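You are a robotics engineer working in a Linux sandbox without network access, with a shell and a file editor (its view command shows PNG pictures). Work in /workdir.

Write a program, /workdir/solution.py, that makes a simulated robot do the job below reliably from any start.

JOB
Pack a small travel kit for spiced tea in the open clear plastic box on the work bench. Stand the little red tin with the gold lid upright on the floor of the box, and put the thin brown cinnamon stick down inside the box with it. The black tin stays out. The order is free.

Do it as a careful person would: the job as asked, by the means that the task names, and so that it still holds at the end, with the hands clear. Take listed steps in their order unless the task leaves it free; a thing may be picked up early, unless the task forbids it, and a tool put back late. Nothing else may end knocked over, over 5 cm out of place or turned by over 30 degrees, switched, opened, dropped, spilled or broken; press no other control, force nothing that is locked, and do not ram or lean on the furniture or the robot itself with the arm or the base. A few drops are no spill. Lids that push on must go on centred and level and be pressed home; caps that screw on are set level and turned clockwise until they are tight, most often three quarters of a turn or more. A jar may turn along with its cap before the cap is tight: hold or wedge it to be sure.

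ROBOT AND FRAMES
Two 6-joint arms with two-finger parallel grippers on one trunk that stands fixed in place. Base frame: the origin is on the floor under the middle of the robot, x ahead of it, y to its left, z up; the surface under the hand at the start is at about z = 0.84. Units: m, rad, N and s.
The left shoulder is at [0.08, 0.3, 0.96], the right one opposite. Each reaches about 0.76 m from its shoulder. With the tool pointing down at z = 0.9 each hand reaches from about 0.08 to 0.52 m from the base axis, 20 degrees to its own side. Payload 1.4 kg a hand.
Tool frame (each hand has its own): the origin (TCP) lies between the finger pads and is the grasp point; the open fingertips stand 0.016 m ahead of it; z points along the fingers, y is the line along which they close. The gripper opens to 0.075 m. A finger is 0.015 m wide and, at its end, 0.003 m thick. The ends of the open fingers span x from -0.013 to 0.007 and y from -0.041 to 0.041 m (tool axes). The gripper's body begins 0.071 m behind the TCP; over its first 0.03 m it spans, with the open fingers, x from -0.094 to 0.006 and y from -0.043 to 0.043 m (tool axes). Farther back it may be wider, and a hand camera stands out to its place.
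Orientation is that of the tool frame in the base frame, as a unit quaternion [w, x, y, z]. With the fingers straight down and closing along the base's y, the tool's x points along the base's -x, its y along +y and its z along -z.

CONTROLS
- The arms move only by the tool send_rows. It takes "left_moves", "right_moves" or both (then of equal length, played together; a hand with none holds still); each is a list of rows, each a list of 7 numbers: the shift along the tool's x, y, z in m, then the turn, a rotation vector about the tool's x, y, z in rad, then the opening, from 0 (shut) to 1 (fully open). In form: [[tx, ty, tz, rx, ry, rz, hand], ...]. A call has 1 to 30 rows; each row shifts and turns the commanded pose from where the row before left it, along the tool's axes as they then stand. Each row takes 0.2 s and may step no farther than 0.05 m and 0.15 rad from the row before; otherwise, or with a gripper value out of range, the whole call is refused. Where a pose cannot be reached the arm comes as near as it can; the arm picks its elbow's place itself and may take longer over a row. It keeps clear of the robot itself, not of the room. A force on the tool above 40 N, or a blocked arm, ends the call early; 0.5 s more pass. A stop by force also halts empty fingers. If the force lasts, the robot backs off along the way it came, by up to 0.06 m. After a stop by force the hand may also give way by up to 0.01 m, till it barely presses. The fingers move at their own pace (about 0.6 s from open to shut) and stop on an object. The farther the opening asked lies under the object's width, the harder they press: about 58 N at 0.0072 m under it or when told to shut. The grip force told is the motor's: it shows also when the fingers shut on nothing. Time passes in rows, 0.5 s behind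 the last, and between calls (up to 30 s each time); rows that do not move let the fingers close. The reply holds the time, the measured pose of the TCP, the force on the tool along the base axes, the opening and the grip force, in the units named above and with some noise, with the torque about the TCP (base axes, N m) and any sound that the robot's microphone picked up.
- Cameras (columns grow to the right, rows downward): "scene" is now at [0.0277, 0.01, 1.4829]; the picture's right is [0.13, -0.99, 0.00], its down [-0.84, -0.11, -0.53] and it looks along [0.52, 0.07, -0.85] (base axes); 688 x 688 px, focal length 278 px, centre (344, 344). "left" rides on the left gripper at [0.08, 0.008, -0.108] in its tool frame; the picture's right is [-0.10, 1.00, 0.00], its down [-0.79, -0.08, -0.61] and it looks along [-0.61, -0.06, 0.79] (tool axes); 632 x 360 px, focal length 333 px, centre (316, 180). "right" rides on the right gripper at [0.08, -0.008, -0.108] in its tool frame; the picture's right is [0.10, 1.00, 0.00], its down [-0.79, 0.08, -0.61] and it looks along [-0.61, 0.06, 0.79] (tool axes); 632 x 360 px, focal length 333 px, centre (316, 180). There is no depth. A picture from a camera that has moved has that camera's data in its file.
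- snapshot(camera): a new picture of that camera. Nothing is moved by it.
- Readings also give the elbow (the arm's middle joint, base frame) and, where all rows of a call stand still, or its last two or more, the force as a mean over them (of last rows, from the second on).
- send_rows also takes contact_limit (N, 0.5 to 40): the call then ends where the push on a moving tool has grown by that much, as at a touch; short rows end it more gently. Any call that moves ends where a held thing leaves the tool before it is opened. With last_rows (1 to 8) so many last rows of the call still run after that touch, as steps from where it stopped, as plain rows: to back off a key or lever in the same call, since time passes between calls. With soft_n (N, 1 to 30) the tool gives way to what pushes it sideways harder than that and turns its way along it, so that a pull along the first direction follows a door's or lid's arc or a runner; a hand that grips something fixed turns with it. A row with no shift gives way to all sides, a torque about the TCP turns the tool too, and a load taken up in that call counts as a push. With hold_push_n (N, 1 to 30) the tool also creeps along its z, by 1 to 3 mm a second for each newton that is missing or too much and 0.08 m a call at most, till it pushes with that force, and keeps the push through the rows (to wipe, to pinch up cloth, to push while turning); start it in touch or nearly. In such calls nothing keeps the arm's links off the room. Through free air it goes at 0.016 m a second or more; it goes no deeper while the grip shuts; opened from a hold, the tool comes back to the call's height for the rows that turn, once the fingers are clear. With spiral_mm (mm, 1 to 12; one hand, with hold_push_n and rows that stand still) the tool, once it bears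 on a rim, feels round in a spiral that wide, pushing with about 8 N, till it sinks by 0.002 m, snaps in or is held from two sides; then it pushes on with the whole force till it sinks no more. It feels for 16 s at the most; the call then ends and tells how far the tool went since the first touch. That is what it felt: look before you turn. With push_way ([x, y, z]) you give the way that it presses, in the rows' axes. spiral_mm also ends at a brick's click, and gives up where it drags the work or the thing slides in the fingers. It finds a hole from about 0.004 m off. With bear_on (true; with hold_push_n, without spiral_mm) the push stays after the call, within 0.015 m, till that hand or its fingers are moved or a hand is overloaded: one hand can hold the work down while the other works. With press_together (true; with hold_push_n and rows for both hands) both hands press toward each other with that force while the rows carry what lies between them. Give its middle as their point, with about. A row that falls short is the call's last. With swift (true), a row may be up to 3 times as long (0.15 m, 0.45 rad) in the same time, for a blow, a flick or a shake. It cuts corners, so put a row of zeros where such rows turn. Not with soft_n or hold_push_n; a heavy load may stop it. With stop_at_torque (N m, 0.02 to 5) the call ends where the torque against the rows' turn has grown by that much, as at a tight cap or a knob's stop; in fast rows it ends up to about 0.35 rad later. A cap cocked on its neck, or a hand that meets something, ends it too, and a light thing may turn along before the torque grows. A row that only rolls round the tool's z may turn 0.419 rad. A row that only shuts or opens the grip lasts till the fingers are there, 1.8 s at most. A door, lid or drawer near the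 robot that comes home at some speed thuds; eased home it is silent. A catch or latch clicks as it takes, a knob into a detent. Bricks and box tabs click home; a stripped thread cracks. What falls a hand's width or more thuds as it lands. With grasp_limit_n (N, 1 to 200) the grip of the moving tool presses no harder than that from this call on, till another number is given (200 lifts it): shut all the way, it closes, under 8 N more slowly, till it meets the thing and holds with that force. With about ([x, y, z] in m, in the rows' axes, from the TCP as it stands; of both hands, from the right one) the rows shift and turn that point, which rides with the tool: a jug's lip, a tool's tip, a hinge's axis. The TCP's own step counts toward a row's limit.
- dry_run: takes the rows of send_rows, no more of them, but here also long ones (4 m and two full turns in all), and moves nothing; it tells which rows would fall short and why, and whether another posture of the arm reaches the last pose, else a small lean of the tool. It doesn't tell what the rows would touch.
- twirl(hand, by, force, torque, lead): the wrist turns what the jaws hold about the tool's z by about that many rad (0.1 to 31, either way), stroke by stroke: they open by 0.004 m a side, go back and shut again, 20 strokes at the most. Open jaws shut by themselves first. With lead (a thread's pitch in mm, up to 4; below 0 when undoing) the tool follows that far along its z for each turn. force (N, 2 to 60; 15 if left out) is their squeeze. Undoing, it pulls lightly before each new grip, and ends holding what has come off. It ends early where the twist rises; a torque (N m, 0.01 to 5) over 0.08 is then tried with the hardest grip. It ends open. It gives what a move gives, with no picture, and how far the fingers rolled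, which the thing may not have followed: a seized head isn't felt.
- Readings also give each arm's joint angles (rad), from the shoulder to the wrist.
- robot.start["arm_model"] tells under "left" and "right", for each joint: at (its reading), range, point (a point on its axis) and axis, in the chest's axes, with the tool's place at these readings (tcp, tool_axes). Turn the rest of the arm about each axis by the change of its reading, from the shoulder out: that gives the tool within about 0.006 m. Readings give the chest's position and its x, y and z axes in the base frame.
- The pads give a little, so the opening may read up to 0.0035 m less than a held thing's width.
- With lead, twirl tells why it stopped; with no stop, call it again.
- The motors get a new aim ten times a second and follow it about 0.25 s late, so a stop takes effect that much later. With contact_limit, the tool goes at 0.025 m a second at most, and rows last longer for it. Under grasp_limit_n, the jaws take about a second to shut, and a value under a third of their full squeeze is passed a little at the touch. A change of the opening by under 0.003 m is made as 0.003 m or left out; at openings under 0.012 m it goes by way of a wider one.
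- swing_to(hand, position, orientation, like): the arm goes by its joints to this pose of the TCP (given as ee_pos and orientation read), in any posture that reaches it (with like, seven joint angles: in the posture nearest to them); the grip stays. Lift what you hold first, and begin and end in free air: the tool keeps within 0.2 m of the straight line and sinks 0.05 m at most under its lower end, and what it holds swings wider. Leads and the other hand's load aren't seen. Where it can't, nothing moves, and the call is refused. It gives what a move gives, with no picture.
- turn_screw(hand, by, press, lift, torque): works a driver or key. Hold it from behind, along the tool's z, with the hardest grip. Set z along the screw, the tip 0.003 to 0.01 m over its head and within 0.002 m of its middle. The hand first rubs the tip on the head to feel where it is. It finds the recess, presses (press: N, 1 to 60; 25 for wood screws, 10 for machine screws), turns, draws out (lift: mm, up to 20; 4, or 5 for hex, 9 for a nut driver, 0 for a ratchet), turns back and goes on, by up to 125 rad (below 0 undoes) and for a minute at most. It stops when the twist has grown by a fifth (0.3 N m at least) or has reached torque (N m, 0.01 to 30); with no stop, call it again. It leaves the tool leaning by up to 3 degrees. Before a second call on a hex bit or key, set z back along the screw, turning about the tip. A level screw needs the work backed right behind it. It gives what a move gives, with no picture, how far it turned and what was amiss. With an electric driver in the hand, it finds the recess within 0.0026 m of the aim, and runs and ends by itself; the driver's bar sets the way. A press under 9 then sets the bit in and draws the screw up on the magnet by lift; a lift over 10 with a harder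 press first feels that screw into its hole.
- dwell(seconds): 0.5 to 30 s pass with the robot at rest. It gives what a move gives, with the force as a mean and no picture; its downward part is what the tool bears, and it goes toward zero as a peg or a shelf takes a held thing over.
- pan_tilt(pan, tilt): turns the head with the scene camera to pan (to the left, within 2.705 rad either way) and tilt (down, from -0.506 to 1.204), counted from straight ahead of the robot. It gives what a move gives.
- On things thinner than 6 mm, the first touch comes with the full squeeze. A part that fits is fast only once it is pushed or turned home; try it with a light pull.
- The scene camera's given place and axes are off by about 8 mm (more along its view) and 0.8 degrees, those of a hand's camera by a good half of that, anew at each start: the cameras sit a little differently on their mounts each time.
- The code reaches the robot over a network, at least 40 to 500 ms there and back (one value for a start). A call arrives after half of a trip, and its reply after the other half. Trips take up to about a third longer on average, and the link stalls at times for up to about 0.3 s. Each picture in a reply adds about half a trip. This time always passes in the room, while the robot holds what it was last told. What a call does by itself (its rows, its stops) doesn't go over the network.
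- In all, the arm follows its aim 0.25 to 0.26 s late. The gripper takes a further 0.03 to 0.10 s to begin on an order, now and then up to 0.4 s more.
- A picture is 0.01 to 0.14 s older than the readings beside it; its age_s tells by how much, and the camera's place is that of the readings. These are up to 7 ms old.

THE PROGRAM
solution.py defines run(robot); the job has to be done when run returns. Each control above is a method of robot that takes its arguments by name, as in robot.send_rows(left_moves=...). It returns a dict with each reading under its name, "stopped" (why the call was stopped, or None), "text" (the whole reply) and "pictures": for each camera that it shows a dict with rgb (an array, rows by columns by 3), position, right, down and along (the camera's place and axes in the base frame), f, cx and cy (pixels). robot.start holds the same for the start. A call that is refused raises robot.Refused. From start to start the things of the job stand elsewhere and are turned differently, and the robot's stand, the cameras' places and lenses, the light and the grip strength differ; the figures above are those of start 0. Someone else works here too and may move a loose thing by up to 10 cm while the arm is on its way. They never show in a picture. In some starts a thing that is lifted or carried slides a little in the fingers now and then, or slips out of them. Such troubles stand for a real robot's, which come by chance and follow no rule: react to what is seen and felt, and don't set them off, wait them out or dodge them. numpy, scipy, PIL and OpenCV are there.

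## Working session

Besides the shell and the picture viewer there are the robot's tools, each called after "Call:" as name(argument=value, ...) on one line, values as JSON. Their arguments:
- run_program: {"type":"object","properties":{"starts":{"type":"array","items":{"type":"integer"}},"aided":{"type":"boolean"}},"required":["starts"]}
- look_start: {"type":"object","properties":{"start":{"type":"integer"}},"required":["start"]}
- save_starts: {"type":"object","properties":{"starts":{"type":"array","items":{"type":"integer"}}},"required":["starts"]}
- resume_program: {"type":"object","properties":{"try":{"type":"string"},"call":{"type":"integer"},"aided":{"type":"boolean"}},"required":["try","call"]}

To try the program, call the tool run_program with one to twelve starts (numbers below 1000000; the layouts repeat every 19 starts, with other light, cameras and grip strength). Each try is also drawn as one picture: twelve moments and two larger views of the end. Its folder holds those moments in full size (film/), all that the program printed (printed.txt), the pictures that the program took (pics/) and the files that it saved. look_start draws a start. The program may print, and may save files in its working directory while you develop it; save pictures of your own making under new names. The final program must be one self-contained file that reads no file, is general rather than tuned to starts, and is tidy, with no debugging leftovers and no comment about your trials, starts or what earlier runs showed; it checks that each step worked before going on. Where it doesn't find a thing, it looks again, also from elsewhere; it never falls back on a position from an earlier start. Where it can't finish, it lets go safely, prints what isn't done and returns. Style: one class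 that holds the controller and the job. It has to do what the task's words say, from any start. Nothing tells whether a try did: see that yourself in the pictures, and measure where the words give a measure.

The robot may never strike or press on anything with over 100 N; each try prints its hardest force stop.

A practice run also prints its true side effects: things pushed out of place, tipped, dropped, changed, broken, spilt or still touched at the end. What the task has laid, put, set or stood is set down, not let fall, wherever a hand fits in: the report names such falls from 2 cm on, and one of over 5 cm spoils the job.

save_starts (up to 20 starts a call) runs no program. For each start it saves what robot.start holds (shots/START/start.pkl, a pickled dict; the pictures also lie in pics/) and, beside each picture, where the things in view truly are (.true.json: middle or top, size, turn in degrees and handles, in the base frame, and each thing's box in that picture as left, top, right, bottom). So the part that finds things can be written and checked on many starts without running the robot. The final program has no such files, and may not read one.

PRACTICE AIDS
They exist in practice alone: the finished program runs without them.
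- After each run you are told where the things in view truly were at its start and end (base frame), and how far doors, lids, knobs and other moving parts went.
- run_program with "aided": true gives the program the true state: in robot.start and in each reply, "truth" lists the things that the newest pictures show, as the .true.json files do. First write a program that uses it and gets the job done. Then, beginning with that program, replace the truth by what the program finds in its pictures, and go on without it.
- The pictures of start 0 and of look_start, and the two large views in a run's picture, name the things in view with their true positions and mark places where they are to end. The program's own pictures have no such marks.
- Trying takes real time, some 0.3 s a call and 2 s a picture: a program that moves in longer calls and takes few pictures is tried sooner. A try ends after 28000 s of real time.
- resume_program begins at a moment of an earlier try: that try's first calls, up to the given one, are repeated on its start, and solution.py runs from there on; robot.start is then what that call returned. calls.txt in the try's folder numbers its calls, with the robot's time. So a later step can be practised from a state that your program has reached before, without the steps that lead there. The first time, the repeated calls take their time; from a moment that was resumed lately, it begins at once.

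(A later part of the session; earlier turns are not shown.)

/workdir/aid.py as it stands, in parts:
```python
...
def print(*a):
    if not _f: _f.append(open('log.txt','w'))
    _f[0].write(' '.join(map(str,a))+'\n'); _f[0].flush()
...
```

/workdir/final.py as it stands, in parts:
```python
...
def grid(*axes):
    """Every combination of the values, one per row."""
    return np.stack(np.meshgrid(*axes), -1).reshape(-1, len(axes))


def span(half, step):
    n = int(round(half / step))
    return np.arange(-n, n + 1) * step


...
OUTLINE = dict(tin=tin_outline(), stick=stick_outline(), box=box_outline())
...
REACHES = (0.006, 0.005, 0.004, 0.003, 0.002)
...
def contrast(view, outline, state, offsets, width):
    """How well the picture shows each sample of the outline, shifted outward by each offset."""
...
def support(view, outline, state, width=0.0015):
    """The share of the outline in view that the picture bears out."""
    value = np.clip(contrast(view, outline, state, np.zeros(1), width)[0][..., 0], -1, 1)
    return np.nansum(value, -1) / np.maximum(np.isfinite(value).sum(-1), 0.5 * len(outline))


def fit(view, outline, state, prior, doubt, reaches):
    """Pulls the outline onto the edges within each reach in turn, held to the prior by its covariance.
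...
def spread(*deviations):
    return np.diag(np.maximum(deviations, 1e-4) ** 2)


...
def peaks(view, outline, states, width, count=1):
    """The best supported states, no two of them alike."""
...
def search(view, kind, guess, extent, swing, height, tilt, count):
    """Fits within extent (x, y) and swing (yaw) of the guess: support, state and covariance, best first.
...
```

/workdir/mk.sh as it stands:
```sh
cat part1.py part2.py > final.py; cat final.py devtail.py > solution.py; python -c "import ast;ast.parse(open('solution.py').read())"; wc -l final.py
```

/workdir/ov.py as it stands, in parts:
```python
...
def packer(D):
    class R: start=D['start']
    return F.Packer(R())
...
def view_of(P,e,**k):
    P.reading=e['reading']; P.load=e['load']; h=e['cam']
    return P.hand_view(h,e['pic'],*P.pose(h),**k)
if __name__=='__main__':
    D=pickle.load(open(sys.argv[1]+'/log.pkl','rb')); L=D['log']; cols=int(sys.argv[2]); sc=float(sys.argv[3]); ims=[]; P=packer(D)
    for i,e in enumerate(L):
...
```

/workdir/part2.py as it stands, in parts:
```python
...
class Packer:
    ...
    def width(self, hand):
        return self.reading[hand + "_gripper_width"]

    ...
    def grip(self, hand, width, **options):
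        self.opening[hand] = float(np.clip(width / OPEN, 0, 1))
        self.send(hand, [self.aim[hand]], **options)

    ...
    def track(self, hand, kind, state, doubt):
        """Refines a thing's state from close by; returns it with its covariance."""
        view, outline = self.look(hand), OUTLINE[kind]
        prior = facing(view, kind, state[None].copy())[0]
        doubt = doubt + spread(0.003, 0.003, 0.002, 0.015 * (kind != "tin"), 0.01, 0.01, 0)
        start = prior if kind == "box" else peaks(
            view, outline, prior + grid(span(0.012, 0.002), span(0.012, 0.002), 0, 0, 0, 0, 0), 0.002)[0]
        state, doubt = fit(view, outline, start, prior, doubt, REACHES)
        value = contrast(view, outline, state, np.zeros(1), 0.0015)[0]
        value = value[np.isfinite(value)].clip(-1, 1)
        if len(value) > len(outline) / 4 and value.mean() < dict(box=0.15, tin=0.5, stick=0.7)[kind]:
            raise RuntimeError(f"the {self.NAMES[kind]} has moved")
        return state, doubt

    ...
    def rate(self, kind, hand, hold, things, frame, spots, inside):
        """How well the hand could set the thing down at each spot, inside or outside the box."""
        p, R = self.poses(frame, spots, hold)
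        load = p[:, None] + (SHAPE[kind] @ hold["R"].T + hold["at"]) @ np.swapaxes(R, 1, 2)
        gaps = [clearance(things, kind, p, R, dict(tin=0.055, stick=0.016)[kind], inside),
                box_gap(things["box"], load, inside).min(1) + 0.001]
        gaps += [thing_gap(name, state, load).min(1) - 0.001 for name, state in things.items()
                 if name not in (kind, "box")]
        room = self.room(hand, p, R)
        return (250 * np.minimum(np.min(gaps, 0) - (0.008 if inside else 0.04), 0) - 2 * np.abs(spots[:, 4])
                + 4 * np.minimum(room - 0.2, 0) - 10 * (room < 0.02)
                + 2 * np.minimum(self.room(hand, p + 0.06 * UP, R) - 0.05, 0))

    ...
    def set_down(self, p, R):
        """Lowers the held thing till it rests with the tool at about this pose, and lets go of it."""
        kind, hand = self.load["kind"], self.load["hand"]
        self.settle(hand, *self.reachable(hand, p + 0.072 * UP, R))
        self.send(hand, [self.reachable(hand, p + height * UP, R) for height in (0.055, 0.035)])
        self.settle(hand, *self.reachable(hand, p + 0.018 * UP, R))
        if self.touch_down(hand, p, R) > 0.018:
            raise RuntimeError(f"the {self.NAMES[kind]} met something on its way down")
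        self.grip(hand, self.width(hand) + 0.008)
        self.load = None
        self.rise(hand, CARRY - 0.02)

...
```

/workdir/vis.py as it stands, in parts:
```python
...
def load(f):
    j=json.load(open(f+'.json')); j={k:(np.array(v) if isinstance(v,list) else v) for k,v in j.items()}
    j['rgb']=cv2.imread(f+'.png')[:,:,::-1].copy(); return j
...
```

View /workdir/v/a.png

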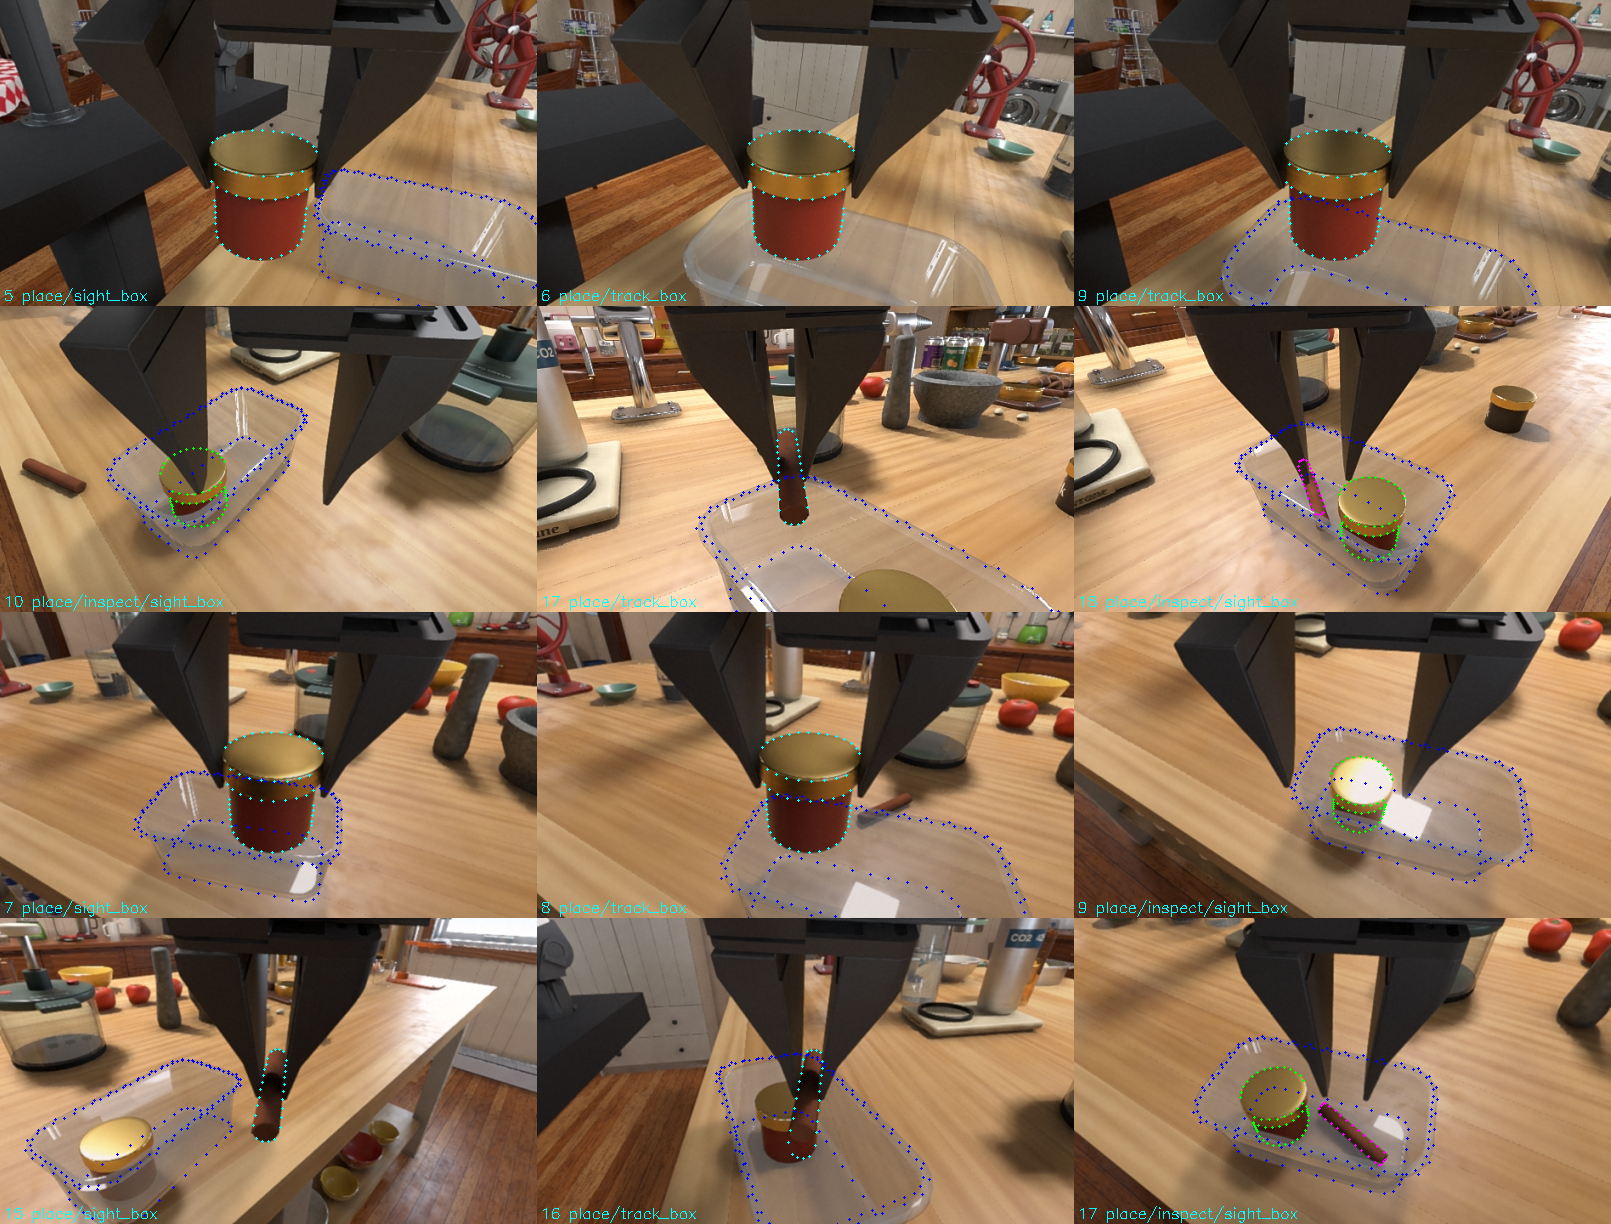

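```bash
cd /workdir && cat > t26.py <<'EOF'
import sys,glob,pickle
from final import *
import ov
np.set_printoptions(precision=1,suppress=True,linewidth=200)
def seen_support(view,o,s):
    v=contrast(view,o,s,np.zeros(1),0.0015)[0]; v=v[np.isfinite(v)].clip(-1,1); return v.mean(),len(v)/len(o)
ims=[]
for f in sorted(glob.glob(sys.argv[1]+'/log.pkl')):
    D=pickle.load(open(f,'rb')); L=D['log']; P=ov.packer(D)
    for i,e in enumerate(L):
        if not e['tag'].endswith('place/track_box'): continue
        e0=L[i-1]; e0['load']=e0.get('held',e0['load']); e['load']=e.get('held',e['load'])
        v=ov.view_of(P,e0); g=e0['things']['box']
        sc,state,doubt=search(v,'box',np.r_[g[:4],0,0,0],(.04,.04),.3,.003,.04,12)[0]
        view=ov.view_of(P,e); o=OUTLINE['box']; prior=state
        d=doubt+spread(.003,.003,.002,.015,.01,.01,0)
        out=f"{f[5:-8]}:{i} move {np.linalg.norm(v['pivot']-view['pivot'])*100:.0f} "
        a=fit(view,o,prior,prior,d,REACHES)[0]
        st=peaks(view,o,prior+grid(span(.012,.002),span(.012,.002),0,0,0,0,0),.002)[0]
        b=fit(view,o,st,prior,d,REACHES)[0]
        d2=doubt+spread(.005,.005,.003,.02,.015,.015,0)
        cs=[fit(view,o,s,prior,d2,REACHES[1:])[0] for s in [prior]+peaks(view,o,prior+grid(span(.015,.003),span(.015,.003),span(.006,.006),span(.04,.04),0,0,0),.003,3)]
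        c=max(cs,key=lambda s:support(view,o,s))
        for s in (a,b,c): out+=f" | {seen_support(view,o,s)[0]:.2f} {(s-prior)[:3]*1e3} {np.degrees((s-prior)[3:6])}"
        print(out,round(seen_support(view,o,a)[1],2))
EOF
python t26.py 'runs/01[12]*'
```

```text
011_start0:6 move 10  | 0.76 [-1.8 -1.6  0.6] [ 0.   0.1 -0.3] | 0.76 [-1.9 -1.6  0.6] [ 0.   0.1 -0.3] | 0.75 [-2.1 -1.1  0.7] [-0.   0.2 -0.4] 0.26
011_start0:14 move 14  | 0.83 [5.3 2.  1.4] [-0.   0.1  0.3] | 0.83 [5.4 1.9 1.5] [0.  0.1 0.3] | 0.84 [5.6 0.8 1.8] [-0.4 -0.1 -0. ] 0.44
011_start2:6 move 8  | 0.91 [ 5.  -0.7  2.4] [ 0.  -0.7 -0. ] | 0.91 [ 4.9 -0.6  2.3] [-0.  -0.7  0. ] | 0.91 [ 5.  -1.3  2.6] [ 0.1 -1.1  0. ] 0.57
011_start5:6 move 13  | 0.20 [-4.7  6.1 -2.3] [ 0.7 -0.6  0.2] | 0.81 [-9.1  8.1  6.7] [-1.1 -0.4 -1.2] | 0.81 [-8.1  8.3  7.1] [-0.9 -0.5 -1.7] 0.47
012_start0:6 move 10  | 0.83 [-2.9 -1.7  0.1] [-0.9  0.1 -0.4] | 0.83 [-2.8 -1.7  0. ] [-1.   0.1 -0.3] | 0.83 [-2.4 -1.7  0. ] [-1.2 -0.  -0.5] 0.24
012_start2:8 move 9  | 0.81 [ 5.2 -1.   3.2] [ 0.2 -0.3 -0.2] | 0.81 [ 5.3 -1.1  3.2] [ 0.3 -0.4 -0.3] | 0.82 [ 5.9 -1.1  3.5] [ 0.8 -0.3 -0.8] 0.54
012_start2:16 move 13  | 0.27 [ 9.1 -3.4  3.5] [0.5 1.2 0.2] | 0.77 [ 9.9 -7.7  1. ] [-0.4  0.4  2.5] | 0.77 [ 9.5 -8.   0.7] [-0.4  0.1  3. ] 0.65
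012_start3:6 move 5  | 0.85 [ 8.9 -6.1  2.9] [-0.3 -0.1 -0.2] | 0.86 [ 8.9 -5.8  3. ] [-0.2  0.1  0.1] | 0.86 [ 9.1 -6.2  2.8] [-0.  -0.1  0.1] 0.76
012_start3:14 move 14  | 0.77 [4.6 6.2 2.9] [-0.  -0.2  0.3] | 0.77 [4.6 6.2 2.9] [ 0.  -0.1  0.3] | 0.78 [4.5 6.2 3.5] [ 0.5 -0.5  0.2] 0.59
012_start4:6 move 5  | 0.84 [ 2.9 -1.3  0.8] [-0.2 -0.2 -0.1] | 0.84 [ 2.9 -1.7  1. ] [-0.3 -0.2 -0.3] | 0.84 [ 3.  -1.3  0.7] [-0.3 -0.2 -0.1] 0.79
012_start4:14 move 9  | 0.81 [ 1.1 -0.9 -1.1] [-0.2  0.6  0.2] | 0.81 [ 1.1 -0.9 -1.1] [-0.2  0.6  0.2] | 0.81 [ 1.1 -0.9 -1.4] [-0.3  0.6  0.2] 0.78
012_start5:6 move 11  | 0.08 [-1.6  1.9  0.1] [ 0.7 -0.2  0.5] | 0.76 [-6.2  7.3  7.8] [-0.8 -0.1 -0.8] | 0.77 [-5.6  7.1  8. ] [-0.9 -0.3 -1.1] 0.39
012_start5:9 move 11  | 0.72 [-1.8  5.1  5.3] [-1.1  0.  -0.5] | 0.72 [-1.9  5.2  5.2] [-1.1  0.  -0.4] | 0.73 [-2.   5.   5.4] [-1.2 -0.  -0.4] 0.41
012_start5:17 move 13  | 0.79 [-1.  -6.6  3. ] [-0.7 -0.6 -0.3] | 0.79 [-0.9 -6.7  3.1] [-0.7 -0.6 -0.3] | 0.80 [-1.6 -7.1  3.3] [-0.7 -0.9 -0.2] 0.53
012_start6:6 move 9  | 0.88 [ 5.5 -1.   1.1] [-0.4 -0.3 -0.2] | 0.88 [ 5.2 -0.9  1. ] [-0.2 -0.1  0.1] | 0.91 [ 6.7 -1.3  1.8] [-1.  -0.7 -1.2] 0.41
012_start6:14 move 5  | 0.67 [ 5.8 -3.5 -3.3] [-1.8 -0.4 -1.5] | 0.67 [ 5.6 -3.7 -3.6] [-1.5 -0.6 -1. ] | 0.68 [ 6.2 -3.9 -3.1] [-1.7 -1.1 -1.7] 0.59
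```

```bash
cd /workdir && python - <<'EOF'
s=open('part2.py').read()
def rep(a,b):
    global s
    assert a in s,a
    s=s.replace(a,b)
rep('''        start = prior if kind == "box" else peaks(
            view, outline, prior + grid(span(0.012, 0.002), span(0.012, 0.002), 0, 0, 0, 0, 0), 0.002)[0]
''','''        start = peaks(view, outline, prior + grid(span(0.016, 0.002), span(0.016, 0.002), 0, 0, 0, 0, 0), 0.002)[0]
''')
rep('dict(box=0.15, tin=0.5, stick=0.7)','dict(box=0.4, tin=0.5, stick=0.7)')
rep('dict(tin=0.055, stick=0.016)[kind], inside','RELEASE[kind], inside')
rep('self.grip(hand, self.width(hand) + 0.008)','self.grip(hand, RELEASE[kind])')
open('part2.py','w').write(s)
s=open('part1.py').read()
rep('POOR =','RELEASE = dict(tin=0.056, stick=0.016)                  # openings with which it is let go\nPOOR =')
open('part1.py','w').write(s)
EOF
sh mk.sh; cat > sm.sh <<'EOF'
# short summary of logs
for d in "$@"; do echo "== $d"; grep "TRUTH\|PRINT\|touch\|inspect {\|inspect set\|miss\|Error" $d/log.txt | sed 's/  */ /g; s/ F \[.*//; s/ to \[.*\] tilt/ tilt/; s/PRINT //; s/>> TRUTH/T/' | grep -v "Done:" | cut -c1-170; done
EOF
```

```text
915 final.py
```

Call:
run_program(starts=[0,7,8,9,10,11,12,13,14,15], aided=true)

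```text
start 0: the program ran to its end; ended at 196 s after 109 calls; force stops 0; side effects: none; picture: runs/013_start0/film.png
truly, at the start (base frame, m): rooibos tea caddy middle [0.59, 0.011, 0.861], turned 90.0 degrees; food box middle [0.588, 0.211, 0.87], turned -52.0 degrees; lid middle [0.59, -0.099, 0.88], turned 90.0 degrees; black tea caddy middle [0.59, -0.099, 0.861], turned 90.0 degrees; lid middle [0.59, 0.011, 0.88], turned 90.0 degrees; coffee mill crank middle [0.63, 0.598, 0.996], turned to -0.0 degrees (shut 0.0, open 360.0); granite mortar middle [0.78, -0.4, 0.878], turned -90.0 degrees; coffee bean jar middle [0.78, 0.4, 0.89], turned -90.0 degrees; pestle middle [0.8, -0.285, 0.912], turned 90.0 degrees; soda flask middle [0.8, 0.315, 0.93], turned -90.0 degrees
truly, at the end (base frame, m): rooibos tea caddy middle [0.614, 0.187, 0.865], turned 129.0 degrees; food box top [0.588, 0.206, 0.844], turned -51.0 degrees; cinnamon stick middle [0.569, 0.225, 0.85], turned -159.0 degrees; food box middle [0.588, 0.206, 0.87], turned -51.0 degrees; coffee mill crank middle [0.63, 0.598, 0.996], turned to -0.0 degrees (shut 0.0, open 360.0)
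truly, parts that move: coffee mill crank turns from 0 (shut) to 360 (open) degrees: -0 at the start, -0 to -0 on the way, -0 at the end; vacuum canister lid turns from 0 (shut) to 100 (open) degrees: -0 at the start, -0 to -0 on the way, -0 at the end; soda sealing head turns from 0 (shut) to 80 (open) degrees: 0.2 at the start, 0.2 to 0.2 on the way, 0.2 at the end; vacuum canister pump slides from 0 (shut) to 40 (open) mm: -0 at the start, -0 to -0 on the way, -0 at the end; air release button slides from 0 (shut) to 3 (open) mm: -0 at the start, -0 to -0 on the way, -0 at the end
Done: the red tin and the cinnamon stick are in the box.

start 7: the program ran to its end; ended at 185 s after 108 calls; force stops 0; side effects: none; picture: runs/013_start7/film.png
truly, at the start (base frame, m): rooibos tea caddy middle [0.54, -0.111, 0.861], turned 90.0 degrees; food box top [0.437, 0.028, 0.844], turned 22.0 degrees; cinnamon stick middle [0.6, 0.159, 0.846], turned -147.0 degrees; food box middle [0.437, 0.028, 0.87], turned 22.0 degrees; lid middle [0.54, -0.221, 0.88], turned 90.0 degrees; black tea caddy middle [0.54, -0.221, 0.861], turned 90.0 degrees; lid middle [0.54, -0.111, 0.88], turned 90.0 degrees; coffee mill crank middle [0.58, 0.548, 0.996], turned to -0.0 degrees (shut 0.0, open 360.0); coffee bean jar middle [0.73, 0.35, 0.89], turned -90.0 degrees; soda flask middle [0.75, 0.265, 0.93], turned -90.0 degrees; pestle middle [0.75, -0.335, 0.912], turned 90.0 degrees; granite mortar middle [0.73, -0.45, 0.878], turned -90.0 degrees; garlic clove middle [0.66, -0.565, 0.847], turned 90.0 degrees; vacuum canister lid middle [0.746, -0.15, 0.934], turned to -0.0 degrees (shut 0.0, open 100.0); vacuum canister middle [0.75, -0.15, 0.883], turned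 -90.0 degrees; garlic clove middle [0.7, -0.561, 0.847], turned 120.0 degrees
truly, at the end (base frame, m): rooibos tea caddy middle [0.407, 0.016, 0.865], turned -168.0 degrees; cinnamon stick middle [0.467, 0.035, 0.85], turned -95.0 degrees; food box middle [0.437, 0.029, 0.87], turned 22.0 degrees; coffee mill crank middle [0.58, 0.548, 0.996], turned to -0.0 degrees (shut 0.0, open 360.0)
truly, parts that move: coffee mill crank turns from 0 (shut) to 360 (open) degrees: -0 at the start, -0 to -0 on the way, -0 at the end; vacuum canister lid turns from 0 (shut) to 100 (open) degrees: -0 at the start, -0 to -0 on the way, -0 at the end; vacuum canister pump slides from 0 (shut) to 40 (open) mm: -0 at the start, -0 to -0 on the way, -0 at the end; soda sealing head turns from 0 (shut) to 80 (open) degrees: 0.2 at the start, 0.2 to 0.2 on the way, 0.2 at the end; air release button slides from 0 (shut) to 3 (open) mm: -0 at the start, -0 to -0 on the way, -0 at the end
Done: the red tin and the cinnamon stick are in the box.

start 8: the program ran to its end; ended at 174 s after 105 calls; force stops 0; side effects: none; picture: runs/013_start8/film.png
truly, at the start (base frame, m): rooibos tea caddy middle [0.54, -0.22, 0.861], turned 90.0 degrees; food box top [0.514, -0.023, 0.844], turned 145.0 degrees; cinnamon stick middle [0.432, 0.168, 0.846], turned 90.0 degrees; food box middle [0.514, -0.023, 0.87], turned 145.0 degrees; lid middle [0.54, -0.33, 0.88], turned 90.0 degrees; black tea caddy middle [0.54, -0.33, 0.861], turned 90.0 degrees; lid middle [0.54, -0.22, 0.88], turned 90.0 degrees; sauce dish middle [0.66, 0.5, 0.854], turned 90.0 degrees; coffee bean jar middle [0.73, 0.4, 0.89], turned -90.0 degrees; granite mortar middle [0.73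, -0.4, 0.878], turned -90.0 degrees; soda flask middle [0.75, 0.315, 0.93], turned -90.0 degrees; pestle middle [0.75, -0.285, 0.912], turned 90.0 degrees; coffee mill crank middle [0.58, 0.598, 0.996], turned to -0.0 degrees (shut 0.0, open 360.0); vacuum canister lid middle [0.746, -0.1, 0.934], turned to -0.0 degrees (shut 0.0, open 100.0); vacuum canister middle [0.75, -0.1, 0.883], turned -90.0 degrees; vacuum canister pump middle [0.75, -0.1, 1.008], slid to -0.0 (shut 0.0, open 0.04)
truly, at the end (base frame, m): rooibos tea caddy middle [0.542, -0.04, 0.865], turned 124.0 degrees; food box top [0.513, -0.024, 0.844], turned 146.0 degrees; cinnamon stick middle [0.487, -0.01, 0.85], turned 37.0 degrees; food box middle [0.513, -0.024, 0.87], turned 146.0 degrees; coffee mill crank middle [0.58, 0.598, 0.996], turned to -0.0 degrees (shut 0.0, open 360.0); lid middle [0.54, -0.33, 0.88], turned 90.0 degrees; black tea caddy middle [0.54, -0.33, 0.861], turned 90.0 degrees
truly, parts that move: coffee mill crank turns from 0 (shut) to 360 (open) degrees: -0 at the start, -0 to -0 on the way, -0 at the end; vacuum canister lid turns from 0 (shut) to 100 (open) degrees: -0 at the start, -0 to -0 on the way, -0 at the end; vacuum canister pump slides from 0 (shut) to 40 (open) mm: -0 at the start, -0 to -0 on the way, -0 at the end; soda sealing head turns from 0 (shut) to 80 (open) degrees: 0.2 at the start, 0.2 to 0.2 on the way, 0.2 at the end; air release button slides from 0 (shut) to 3 (open) mm: -0 at the start, -0 to -0 on the way, -0 at the end
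Done: the red tin and the cinnamon stick are in the box.

start 9: the program ran to its end; ended at 144 s after 105 calls; force stops 0; side effects: none; picture: runs/013_start9/film.png
truly, at the start (base frame, m): rooibos tea caddy middle [0.54, -0.008, 0.861], turned 90.0 degrees; food box top [0.495, 0.159, 0.844], turned -63.0 degrees; cinnamon stick middle [0.454, 0.372, 0.846], turned -110.0 degrees; food box middle [0.495, 0.159, 0.87], turned -63.0 degrees; lid middle [0.54, -0.118, 0.88], turned 90.0 degrees; black tea caddy middle [0.54, -0.118, 0.861], turned 90.0 degrees; lid middle [0.54, -0.008, 0.88], turned 90.0 degrees; sauce dish middle [0.66, 0.5, 0.854], turned 90.0 degrees; coffee bean jar middle [0.73, 0.4, 0.89], turned -90.0 degrees; granite mortar middle [0.73, -0.4, 0.878], turned -90.0 degrees; pestle middle [0.75, -0.285, 0.912], turned 90.0 degrees; soda flask middle [0.75, 0.315, 0.93], turned -90.0 degrees; coffee mill crank middle [0.58, 0.598, 0.996], turned to -0.0 degrees (shut 0.0, open 360.0); air release button middle [0.75, -0.14, 0.944], slid to -0.0 (shut 0.0, open 0.003); vacuum canister lid middle [0.746, -0.1, 0.934], turned to -0.0 degrees (shut 0.0, open 100.0); vacuum canister middle [0.75, -0.1, 0.883], turned -90.0 degrees
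truly, at the end (base frame, m): rooibos tea caddy middle [0.513, 0.134, 0.865], turned 132.0 degrees; food box top [0.495, 0.159, 0.844], turned -63.0 degrees; cinnamon stick middle [0.478, 0.186, 0.85], turned -171.0 degrees; food box middle [0.495, 0.159, 0.87], turned -63.0 degrees; coffee mill crank middle [0.58, 0.598, 0.996], turned to -0.0 degrees (shut 0.0, open 360.0)
truly, parts that move: coffee mill crank turns from 0 (shut) to 360 (open) degrees: -0 at the start, -0 to -0 on the way, -0 at the end; air release button slides from 0 (shut) to 3 (open) mm: -0 at the start, -0 to -0 on the way, -0 at the end; vacuum canister lid turns from 0 (shut) to 100 (open) degrees: -0 at the start, -0 to -0 on the way, -0 at the end; vacuum canister pump slides from 0 (shut) to 40 (open) mm: -0 at the start, -0 to -0 on the way, -0 at the end; soda sealing head turns from 0 (shut) to 80 (open) degrees: 0.2 at the start, 0.2 to 0.2 on the way, 0.2 at the end
Done: the red tin and the cinnamon stick are in the box.

start 10: the program ran to its end; ended at 147 s after 106 calls; force stops 0; side effects: none; picture: runs/013_start10/film.png
truly, at the start (base frame, m): rooibos tea caddy middle [0.54, 0.087, 0.861], turned 90.0 degrees; food box top [0.479, 0.281, 0.844], turned -55.0 degrees; food box middle [0.479, 0.281, 0.87], turned -55.0 degrees; lid middle [0.54, -0.023, 0.88], turned 90.0 degrees; black tea caddy middle [0.54, -0.023, 0.861], turned 90.0 degrees; lid middle [0.54, 0.087, 0.88], turned 90.0 degrees; granite mortar middle [0.73, -0.35, 0.878], turned -90.0 degrees; pestle middle [0.75, -0.235, 0.912], turned 90.0 degrees; air release button middle [0.75, -0.09, 0.944], slid to -0.0 (shut 0.0, open 0.003); vacuum canister lid middle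 [0.746, -0.05, 0.934], turned to -0.0 degrees (shut 0.0, open 100.0); vacuum canister middle [0.75, -0.05, 0.883], turned -90.0 degrees; sauce dish middle [0.66, 0.55, 0.854], turned 90.0 degrees; coffee bean jar middle [0.73, 0.45, 0.89], turned -90.0 degrees; soda flask middle [0.75, 0.365, 0.93], turned -90.0 degrees
truly, at the end (base frame, m): rooibos tea caddy middle [0.5, 0.257, 0.865], turned 134.0 degrees; food box top [0.479, 0.281, 0.844], turned -55.0 degrees; cinnamon stick middle [0.454, 0.299, 0.85], turned -162.0 degrees; food box middle [0.479, 0.281, 0.87], turned -55.0 degrees; coffee mill crank middle [0.58, 0.648, 0.996], turned to -0.0 degrees (shut 0.0, open 360.0); lid middle [0.5, 0.257, 0.884], turned 134.0 degrees
truly, parts that move: air release button slides from 0 (shut) to 3 (open) mm: -0 at the start, -0 to -0 on the way, -0 at the end; vacuum canister lid turns from 0 (shut) to 100 (open) degrees: -0 at the start, -0 to -0 on the way, -0 at the end; coffee mill crank turns from 0 (shut) to 360 (open) degrees: -0 at the start, -0 to -0 on the way, -0 at the end; vacuum canister pump slides from 0 (shut) to 40 (open) mm: -0 at the start, -0 to -0 on the way, -0 at the end; soda sealing head turns from 0 (shut) to 80 (open) degrees: 0.2 at the start, 0.2 to 0.2 on the way, 0.2 at the end
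Done: the red tin and the cinnamon stick are in the box.

start 11: the program ran to its end; ended at 194 s after 111 calls; force stops 0; side effects: none; picture: runs/013_start11/film.png
truly, at the start (base frame, m): rooibos tea caddy middle [0.49, -0.192, 0.861], turned 90.0 degrees; food box top [0.448, 0.025, 0.844], turned -4.0 degrees; cinnamon stick middle [0.394, 0.143, 0.846], turned -142.0 degrees; food box middle [0.448, 0.025, 0.87], turned -4.0 degrees; lid middle [0.49, -0.302, 0.88], turned 90.0 degrees; black tea caddy middle [0.49, -0.302, 0.861], turned 90.0 degrees; lid middle [0.49, -0.192, 0.88], turned 90.0 degrees; sauce dish middle [0.61, 0.5, 0.854], turned 90.0 degrees; granite mortar middle [0.68, -0.4, 0.878], turned -90.0 degrees; coffee bean jar middle [0.68, 0.4, 0.89], turned -90.0 degrees; garlic clove middle [0.61, -0.515, 0.847], turned 90.0 degrees; pestle middle [0.7, -0.285, 0.912], turned 90.0 degrees; soda flask middle [0.7, 0.315, 0.93], turned -90.0 degrees; garlic clove middle [0.65, -0.511, 0.847], turned 120.0 degrees; coffee mill crank middle [0.53, 0.598, 0.996], turned to -0.0 degrees (shut 0.0, open 360.0); garlic clove middle [0.69, -0.507, 0.847], turned 150.0 degrees
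truly, at the end (base frame, m): rooibos tea caddy middle [0.42, 0.027, 0.865], turned 163.0 degrees; food box top [0.449, 0.024, 0.844], turned -4.0 degrees; cinnamon stick middle [0.482, 0.02, 0.85], turned -120.0 degrees; food box middle [0.449, 0.024, 0.87], turned -4.0 degrees; coffee mill crank middle [0.53, 0.598, 0.996], turned to -0.0 degrees (shut 0.0, open 360.0); lid middle [0.49, -0.302, 0.88], turned 90.0 degrees; black tea caddy middle [0.49, -0.302, 0.861], turned 90.0 degrees; sauce dish middle [0.61, 0.5, 0.854], turned 90.0 degrees; garlic clove middle [0.61, -0.515, 0.847], turned 90.0 degrees
truly, parts that move: coffee mill crank turns from 0 (shut) to 360 (open) degrees: -0 at the start, -0 to -0 on the way, -0 at the end; vacuum canister lid turns from 0 (shut) to 100 (open) degrees: -0 at the start, -0 to -0 on the way, -0 at the end; vacuum canister pump slides from 0 (shut) to 40 (open) mm: -0 at the start, -0 to -0 on the way, -0 at the end; air release button slides from 0 (shut) to 3 (open) mm: -0 at the start, -0 to -0 on the way, -0 at the end; soda sealing head turns from 0 (shut) to 80 (open) degrees: 0.2 at the start, 0.2 to 0.2 on the way, 0.2 at the end; nutcracker ram slides from -2 (shut) to 38 (open) mm: 0 at the start, 0 to 0 on the way, 0 at the end
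Done: the red tin and the cinnamon stick are in the box.

start 12: the program ran to its end; ended at 184 s after 104 calls; force stops 0; side effects: none; picture: runs/013_start12/film.png
truly, at the start (base frame, m): rooibos tea caddy middle [0.54, -0.255, 0.861], turned 90.0 degrees; food box top [0.485, -0.092, 0.844], turned -21.0 degrees; cinnamon stick middle [0.535, 0.022, 0.846], turned -105.0 degrees; food box middle [0.485, -0.092, 0.87], turned -21.0 degrees; lid middle [0.54, -0.255, 0.88], turned 90.0 degrees; black tea caddy middle [0.54, -0.365, 0.861], turned 90.0 degrees; granite mortar middle [0.73, -0.35, 0.878], turned -90.0 degrees; pestle middle [0.75, -0.235, 0.912], turned 90.0 degrees; soda flask middle [0.75, 0.365, 0.93], turned -90.0 degrees; sauce dish middle [0.66, 0.55, 0.854], turned 90.0 degrees; coffee bean jar middle [0.73, 0.45, 0.89], turned -90.0 degrees; soda siphon stand middle [0.768, 0.23, 0.995], turned -90.0 degrees; vacuum canister lid middle [0.746, -0.05, 0.934], turned to -0.0 degrees (shut 0.0, open 100.0); vacuum canister middle [0.75, -0.05, 0.883], turned -90.0 degrees; vacuum canister pump middle [0.75, -0.05, 1.008], slid to -0.0 (shut 0.0, open 0.04)
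truly, at the end (base frame, m): rooibos tea caddy middle [0.514, -0.102, 0.865], turned 148.0 degrees; food box top [0.485, -0.092, 0.844], turned -21.0 degrees; cinnamon stick middle [0.456, -0.084, 0.85], turned -138.0 degrees; food box middle [0.485, -0.092, 0.87], turned -21.0 degrees; lid middle [0.54, -0.365, 0.88], turned 90.0 degrees; black tea caddy middle [0.54, -0.365, 0.861], turned 90.0 degrees; coffee mill crank middle [0.58, 0.648, 0.996], turned to -0.0 degrees (shut 0.0, open 360.0)
truly, parts that move: vacuum canister lid turns from 0 (shut) to 100 (open) degrees: -0 at the start, -0 to -0 on the way, -0 at the end; vacuum canister pump slides from 0 (shut) to 40 (open) mm: -0 at the start, -0 to -0 on the way, -0 at the end; soda sealing head turns from 0 (shut) to 80 (open) degrees: 0.2 at the start, 0.2 to 0.2 on the way, 0.2 at the end; coffee mill crank turns from 0 (shut) to 360 (open) degrees: -0 at the start, -0 to -0 on the way, -0 at the end; nutcracker ram slides from -2 (shut) to 38 (open) mm: 0 at the start, 0 to 0 on the way, 0 at the end; air release button slides from 0 (shut) to 3 (open) mm: -0 at the start, -0 to -0 on the way, -0 at the end
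Done: the red tin and the cinnamon stick are in the box.

start 13: the program ran to its end; ended at 158 s after 117 calls; force stops 0; side effects: none; picture: runs/013_start13/film.png
truly, at the start (base frame, m): rooibos tea caddy middle [0.54, 0.096, 0.861], turned 90.0 degrees; food box top [0.548, 0.279, 0.844], turned -142.0 degrees; cinnamon stick middle [0.468, 0.481, 0.846], turned -79.0 degrees; food box middle [0.548, 0.279, 0.87], turned -142.0 degrees; lid middle [0.54, 0.096, 0.88], turned 90.0 degrees; lid middle [0.54, -0.014, 0.88], turned 90.0 degrees; black tea caddy middle [0.54, -0.014, 0.861], turned 90.0 degrees; granite mortar middle [0.73, -0.35, 0.878], turned -90.0 degrees; pestle middle [0.75, -0.235, 0.912], turned 90.0 degrees; soda flask middle [0.75, 0.365, 0.93], turned -90.0 degrees; sauce dish middle [0.66, 0.55, 0.854], turned 90.0 degrees; coffee bean jar middle [0.73, 0.45, 0.89], turned -90.0 degrees; coffee mill crank middle [0.58, 0.648, 0.996], turned to -0.0 degrees (shut 0.0, open 360.0); soda siphon stand middle [0.768, 0.23, 0.995], turned -90.0 degrees; vacuum canister lid middle [0.746, -0.05, 0.934], turned to -0.0 degrees (shut 0.0, open 100.0); vacuum canister middle [0.75, -0.05, 0.883], turned -90.0 degrees
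truly, at the end (base frame, m): rooibos tea caddy middle [0.573, 0.295, 0.865], turned 64.0 degrees; food box top [0.547, 0.28, 0.844], turned -143.0 degrees; cinnamon stick middle [0.522, 0.264, 0.85], turned -35.0 degrees; food box middle [0.547, 0.28, 0.87], turned -143.0 degrees; coffee mill crank middle [0.58, 0.648, 0.996], turned to -0.0 degrees (shut 0.0, open 360.0)
truly, parts that move: coffee mill crank turns from 0 (shut) to 360 (open) degrees: -0 at the start, -0 to -0 on the way, -0 at the end; vacuum canister lid turns from 0 (shut) to 100 (open) degrees: -0 at the start, -0 to -0 on the way, -0 at the end; soda sealing head turns from 0 (shut) to 80 (open) degrees: 0.2 at the start, 0.2 to 0.2 on the way, 0.2 at the end; vacuum canister pump slides from 0 (shut) to 40 (open) mm: -0 at the start, -0 to -0 on the way, -0 at the end; air release button slides from 0 (shut) to 3 (open) mm: -0 at the start, -0 to -0 on the way, -0 at the end
Done: the red tin and the cinnamon stick are in the box.

start 14: the program ran to its end; ended at 166 s after 113 calls; force stops 0; side effects: none; picture: runs/013_start14/film.png
truly, at the start (base frame, m): rooibos tea caddy middle [0.499, -0.15, 0.861], turned 90.0 degrees; food box top [0.461, 0.046, 0.844], turned 178.0 degrees; cinnamon stick middle [0.403, 0.172, 0.846], turned -20.0 degrees; food box middle [0.461, 0.046, 0.87], turned 178.0 degrees; lid middle [0.499, -0.26, 0.88], turned 90.0 degrees; black tea caddy middle [0.499, -0.26, 0.861], turned 90.0 degrees; lid middle [0.499, -0.15, 0.88], turned 90.0 degrees; sauce dish middle [0.66, 0.5, 0.854], turned 90.0 degrees; garlic clove middle [0.66, -0.515, 0.847], turned 90.0 degrees; coffee bean jar middle [0.73, 0.4, 0.89],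 turned -90.0 degrees; granite mortar middle [0.73, -0.4, 0.878], turned -90.0 degrees; soda flask middle [0.75, 0.315, 0.93], turned -90.0 degrees; pestle middle [0.75, -0.285, 0.912], turned 90.0 degrees; coffee mill crank middle [0.58, 0.598, 0.996], turned to -0.0 degrees (shut 0.0, open 360.0); air release button middle [0.75, -0.14, 0.944], slid to -0.0 (shut 0.0, open 0.003); vacuum canister lid middle [0.746, -0.1, 0.934], turned to -0.0 degrees (shut 0.0, open 100.0)
truly, at the end (base frame, m): rooibos tea caddy middle [0.431, 0.047, 0.865], turned 165.0 degrees; cinnamon stick middle [0.49, 0.046, 0.85], turned -118.0 degrees; food box middle [0.462, 0.048, 0.87], turned 179.0 degrees; coffee mill crank middle [0.58, 0.598, 0.996], turned to -0.0 degrees (shut 0.0, open 360.0); lid middle [0.499, -0.26, 0.88], turned 90.0 degrees; black tea caddy middle [0.499, -0.26, 0.861], turned 90.0 degrees
truly, parts that move: coffee mill crank turns from 0 (shut) to 360 (open) degrees: -0 at the start, -0 to -0 on the way, -0 at the end; air release button slides from 0 (shut) to 3 (open) mm: -0 at the start, -0 to -0 on the way, -0 at the end; vacuum canister lid turns from 0 (shut) to 100 (open) degrees: -0 at the start, -0 to -0 on the way, -0 at the end; vacuum canister pump slides from 0 (shut) to 40 (open) mm: -0 at the start, -0 to -0 on the way, -0 at the end; soda sealing head turns from 0 (shut) to 80 (open) degrees: 0.2 at the start, 0.2 to 0.2 on the way, 0.2 at the end; nutcracker ram slides from -2 (shut) to 38 (open) mm: 0 at the start, 0 to 0 on the way, 0 at the end
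Done: the red tin and the cinnamon stick are in the box.

start 15: the program ran to its end; ended at 191 s after 104 calls; force stops 0; side effects: none; picture: runs/013_start15/film.png
truly, at the start (base frame, m): rooibos tea caddy middle [0.49, -0.319, 0.861], turned 90.0 degrees; food box top [0.519, -0.215, 0.844], turned -6.0 degrees; cinnamon stick middle [0.517, -0.082, 0.846], turned 71.0 degrees; food box middle [0.519, -0.215, 0.87], turned -6.0 degrees; sauce dish middle [0.61, 0.5, 0.854], turned 90.0 degrees; coffee bean jar middle [0.68, 0.4, 0.89], turned -90.0 degrees; soda flask middle [0.7, 0.315, 0.93], turned -90.0 degrees; lid middle [0.49, -0.429, 0.88], turned 90.0 degrees; black tea caddy middle [0.49, -0.429, 0.861], turned 90.0 degrees; lid middle [0.49, -0.319, 0.88], turned 90.0 degrees; soda siphon stand middle [0.718, 0.18, 0.995], turned -90.0 degrees; garlic clove middle [0.61, -0.515, 0.847], turned 90.0 degrees; garlic clove middle [0.65, -0.511, 0.847], turned 120.0 degrees; soda sealing head middle [0.696, 0.18, 1.179], turned to 0.2 degrees (shut 0.0, open 80.0)
truly, at the end (base frame, m): rooibos tea caddy middle [0.55, -0.213, 0.865], turned 105.0 degrees; food box top [0.519, -0.215, 0.844], turned -6.0 degrees; cinnamon stick middle [0.485, -0.215, 0.85], turned 67.0 degrees; food box middle [0.519, -0.215, 0.87], turned -6.0 degrees; lid middle [0.49, -0.429, 0.88], turned 90.0 degrees; black tea caddy middle [0.49, -0.429, 0.861], turned 90.0 degrees; coffee mill crank middle [0.53, 0.598, 0.996], turned to -0.0 degrees (shut 0.0, open 360.0); garlic clove middle [0.61, -0.515, 0.847], turned 90.0 degrees
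truly, parts that move: soda sealing head turns from 0 (shut) to 80 (open) degrees: 0.2 at the start, 0.2 to 0.2 on the way, 0.2 at the end; coffee mill crank turns from 0 (shut) to 360 (open) degrees: -0 at the start, -0 to -0 on the way, -0 at the end; air release button slides from 0 (shut) to 3 (open) mm: -0 at the start, -0 to -0 on the way, -0 at the end; nutcracker ram slides from -2 (shut) to 38 (open) mm: 0 at the start, 0 to 0 on the way, 0 at the end; vacuum canister lid turns from 0 (shut) to 100 (open) degrees: -0 at the start, -0 to -0 on the way, -0 at the end; vacuum canister pump slides from 0 (shut) to 40 (open) mm: -0 at the start, -0 to -0 on the way, -0 at the end
Done: the red tin and the cinnamon stick are in the box.
```

```bash
cd /workdir && sh sm.sh runs/013_* | grep -v "inspect {'tin'}" | sed "s/inspect {[^}]*}//; s/['\"]//g" | cut -c1-130
```

```text
== runs/013_start0
 85.5 touch 0.3 xy [ 4.5 -0.1]
 86.6 T box moved [ 0. -4. 0.] tilt 0
 88.2 T tin moved [-3. 3. 0.] tilt 0
 136.8 touch -2.6 xy [0.6 0.7]
 179.2 touch -1.6 xy [ 1.1 -0.5]
 186.7  [tin [31.7 8.6 4.1] true [31.1 8.2 4. ], stick [-25.8 -2.5 8.5] true [-26.7 -2.8 10. ]]
== runs/013_start10
 64.6 touch 0.3 xy [0.9 0.1]
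 101.9 touch -5.8 xy [0.5 0.4]
 104.9 T stick moved [-7. 0. 0.] tilt 0
 135.0 touch 2.0 xy [ 1. -0.3]
 137.4 T stick moved [-5. -2. 0.] tilt 45
 142.1  [tin [32.3 3.3 3.5] true [31.7 3.4 4. ], stick [-28.4 -10.6 8.3] true [-29.1 -10.2 10. ]]
== runs/013_start11
 76.9 touch -0.1 xy [-0. 0.5]
 127.3 touch -4.1 xy [0.1 0.1]
 165.3 touch -0.6 xy [0.1 0.3]
 182.2  [tin [-28.6 -1.2 3.5] true [-29.1 1. 4. ], stick [32.3 -2.1 9.8] true [33.2 -1.7 10. ]]
== runs/013_start12
 78.8 touch 1.0 xy [0.9 0.6]
 128.9 touch -1.5 xy [ 3.8 -2.1]
 132.0 T stick moved [1. 5. 0.] tilt 1
 164.4 touch 2.4 xy [ 0.9 -1.1]
 170.2  [tin [31.7 1.1 3.6] true [30.7 1.1 4. ], stick [-27.3 -2.8 8.8] true [-29.9 -2.9 10. ]]
== runs/013_start13
 74.6 touch 0.3 xy [ 1.2 -0.4]
 111.9 touch -2.8 xy [1.5 0.3]
 141.7 touch -2.6 xy [ 0.8 -0.1]
 148.5  [tin [30.8 -4.8 3.5] true [-29.8 3.7 4. ], stick [-28. 2.8 8.4] true [29.6 -2.3 10. ]]
== runs/013_start14
 66.4 touch 1.7 xy [-0.1 0.5]
 110.2 touch -4.0 xy [ 0.9 -0.2]
 113.2 T stick moved [ 4. -1. 0.] tilt 0
 150.0 touch -2.1 xy [0.3 0.3]
 159.5  [tin [-29.9 -1.9 3.6] true [31. 1.5 4. ], stick [29.8 -2. 8.4] true [-28. 1.5 10. ]]
== runs/013_start15
 76.2 touch 2.2 xy [1.4 0.6]
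 131.8 touch -3.4 xy [1.3 0.7]
 173.0 touch -6.6 xy [1.9 0.5]
 179.5  [tin [31.3 4.6 4.3] true [30.6 5.2 4. ], stick [-32.7 -4. 8. ] true [-33.8 -3.6 10. ]]
== runs/013_start7
 78.0 touch 4.5 xy [-0.4 -0.2]
 127.1 touch -2.5 xy [-0.2 -0.3]
 166.9 touch -1.6 xy [ 1. -0.7]
 173.0  [tin [-30.1 -3.6 2.9] true [-32.7 -0.8 4. ], stick [32.9 -5.1 7.7] true [30.1 -5.7 10. ]]
== runs/013_start8
 75.5 touch 0.1 xy [2.7 1.6]
 122.7 touch -2.1 xy [ 0.7 -0.2]
 157.1 touch 0.2 xy [ 1.7 -1.3]
 162.2  [tin [36.5 3.8 2.7] true [-33. -3. 4.], stick [-39.2 1. 10. ] true [29.4 2.9 10. ]]
== runs/013_start9
 65.0 touch 0.7 xy [ 4.6 -1.2]
 101.9 touch -1.0 xy [ 0.3 -0. ]
 131.1 touch -1.1 xy [ 0.8 -0.2]
 137.7  [tin [31.8 5.7 3.2] true [30.4 4.7 4. ], stick [-31.1 -2.6 8.4] true [-31.8 -2.9 10. ]]
```

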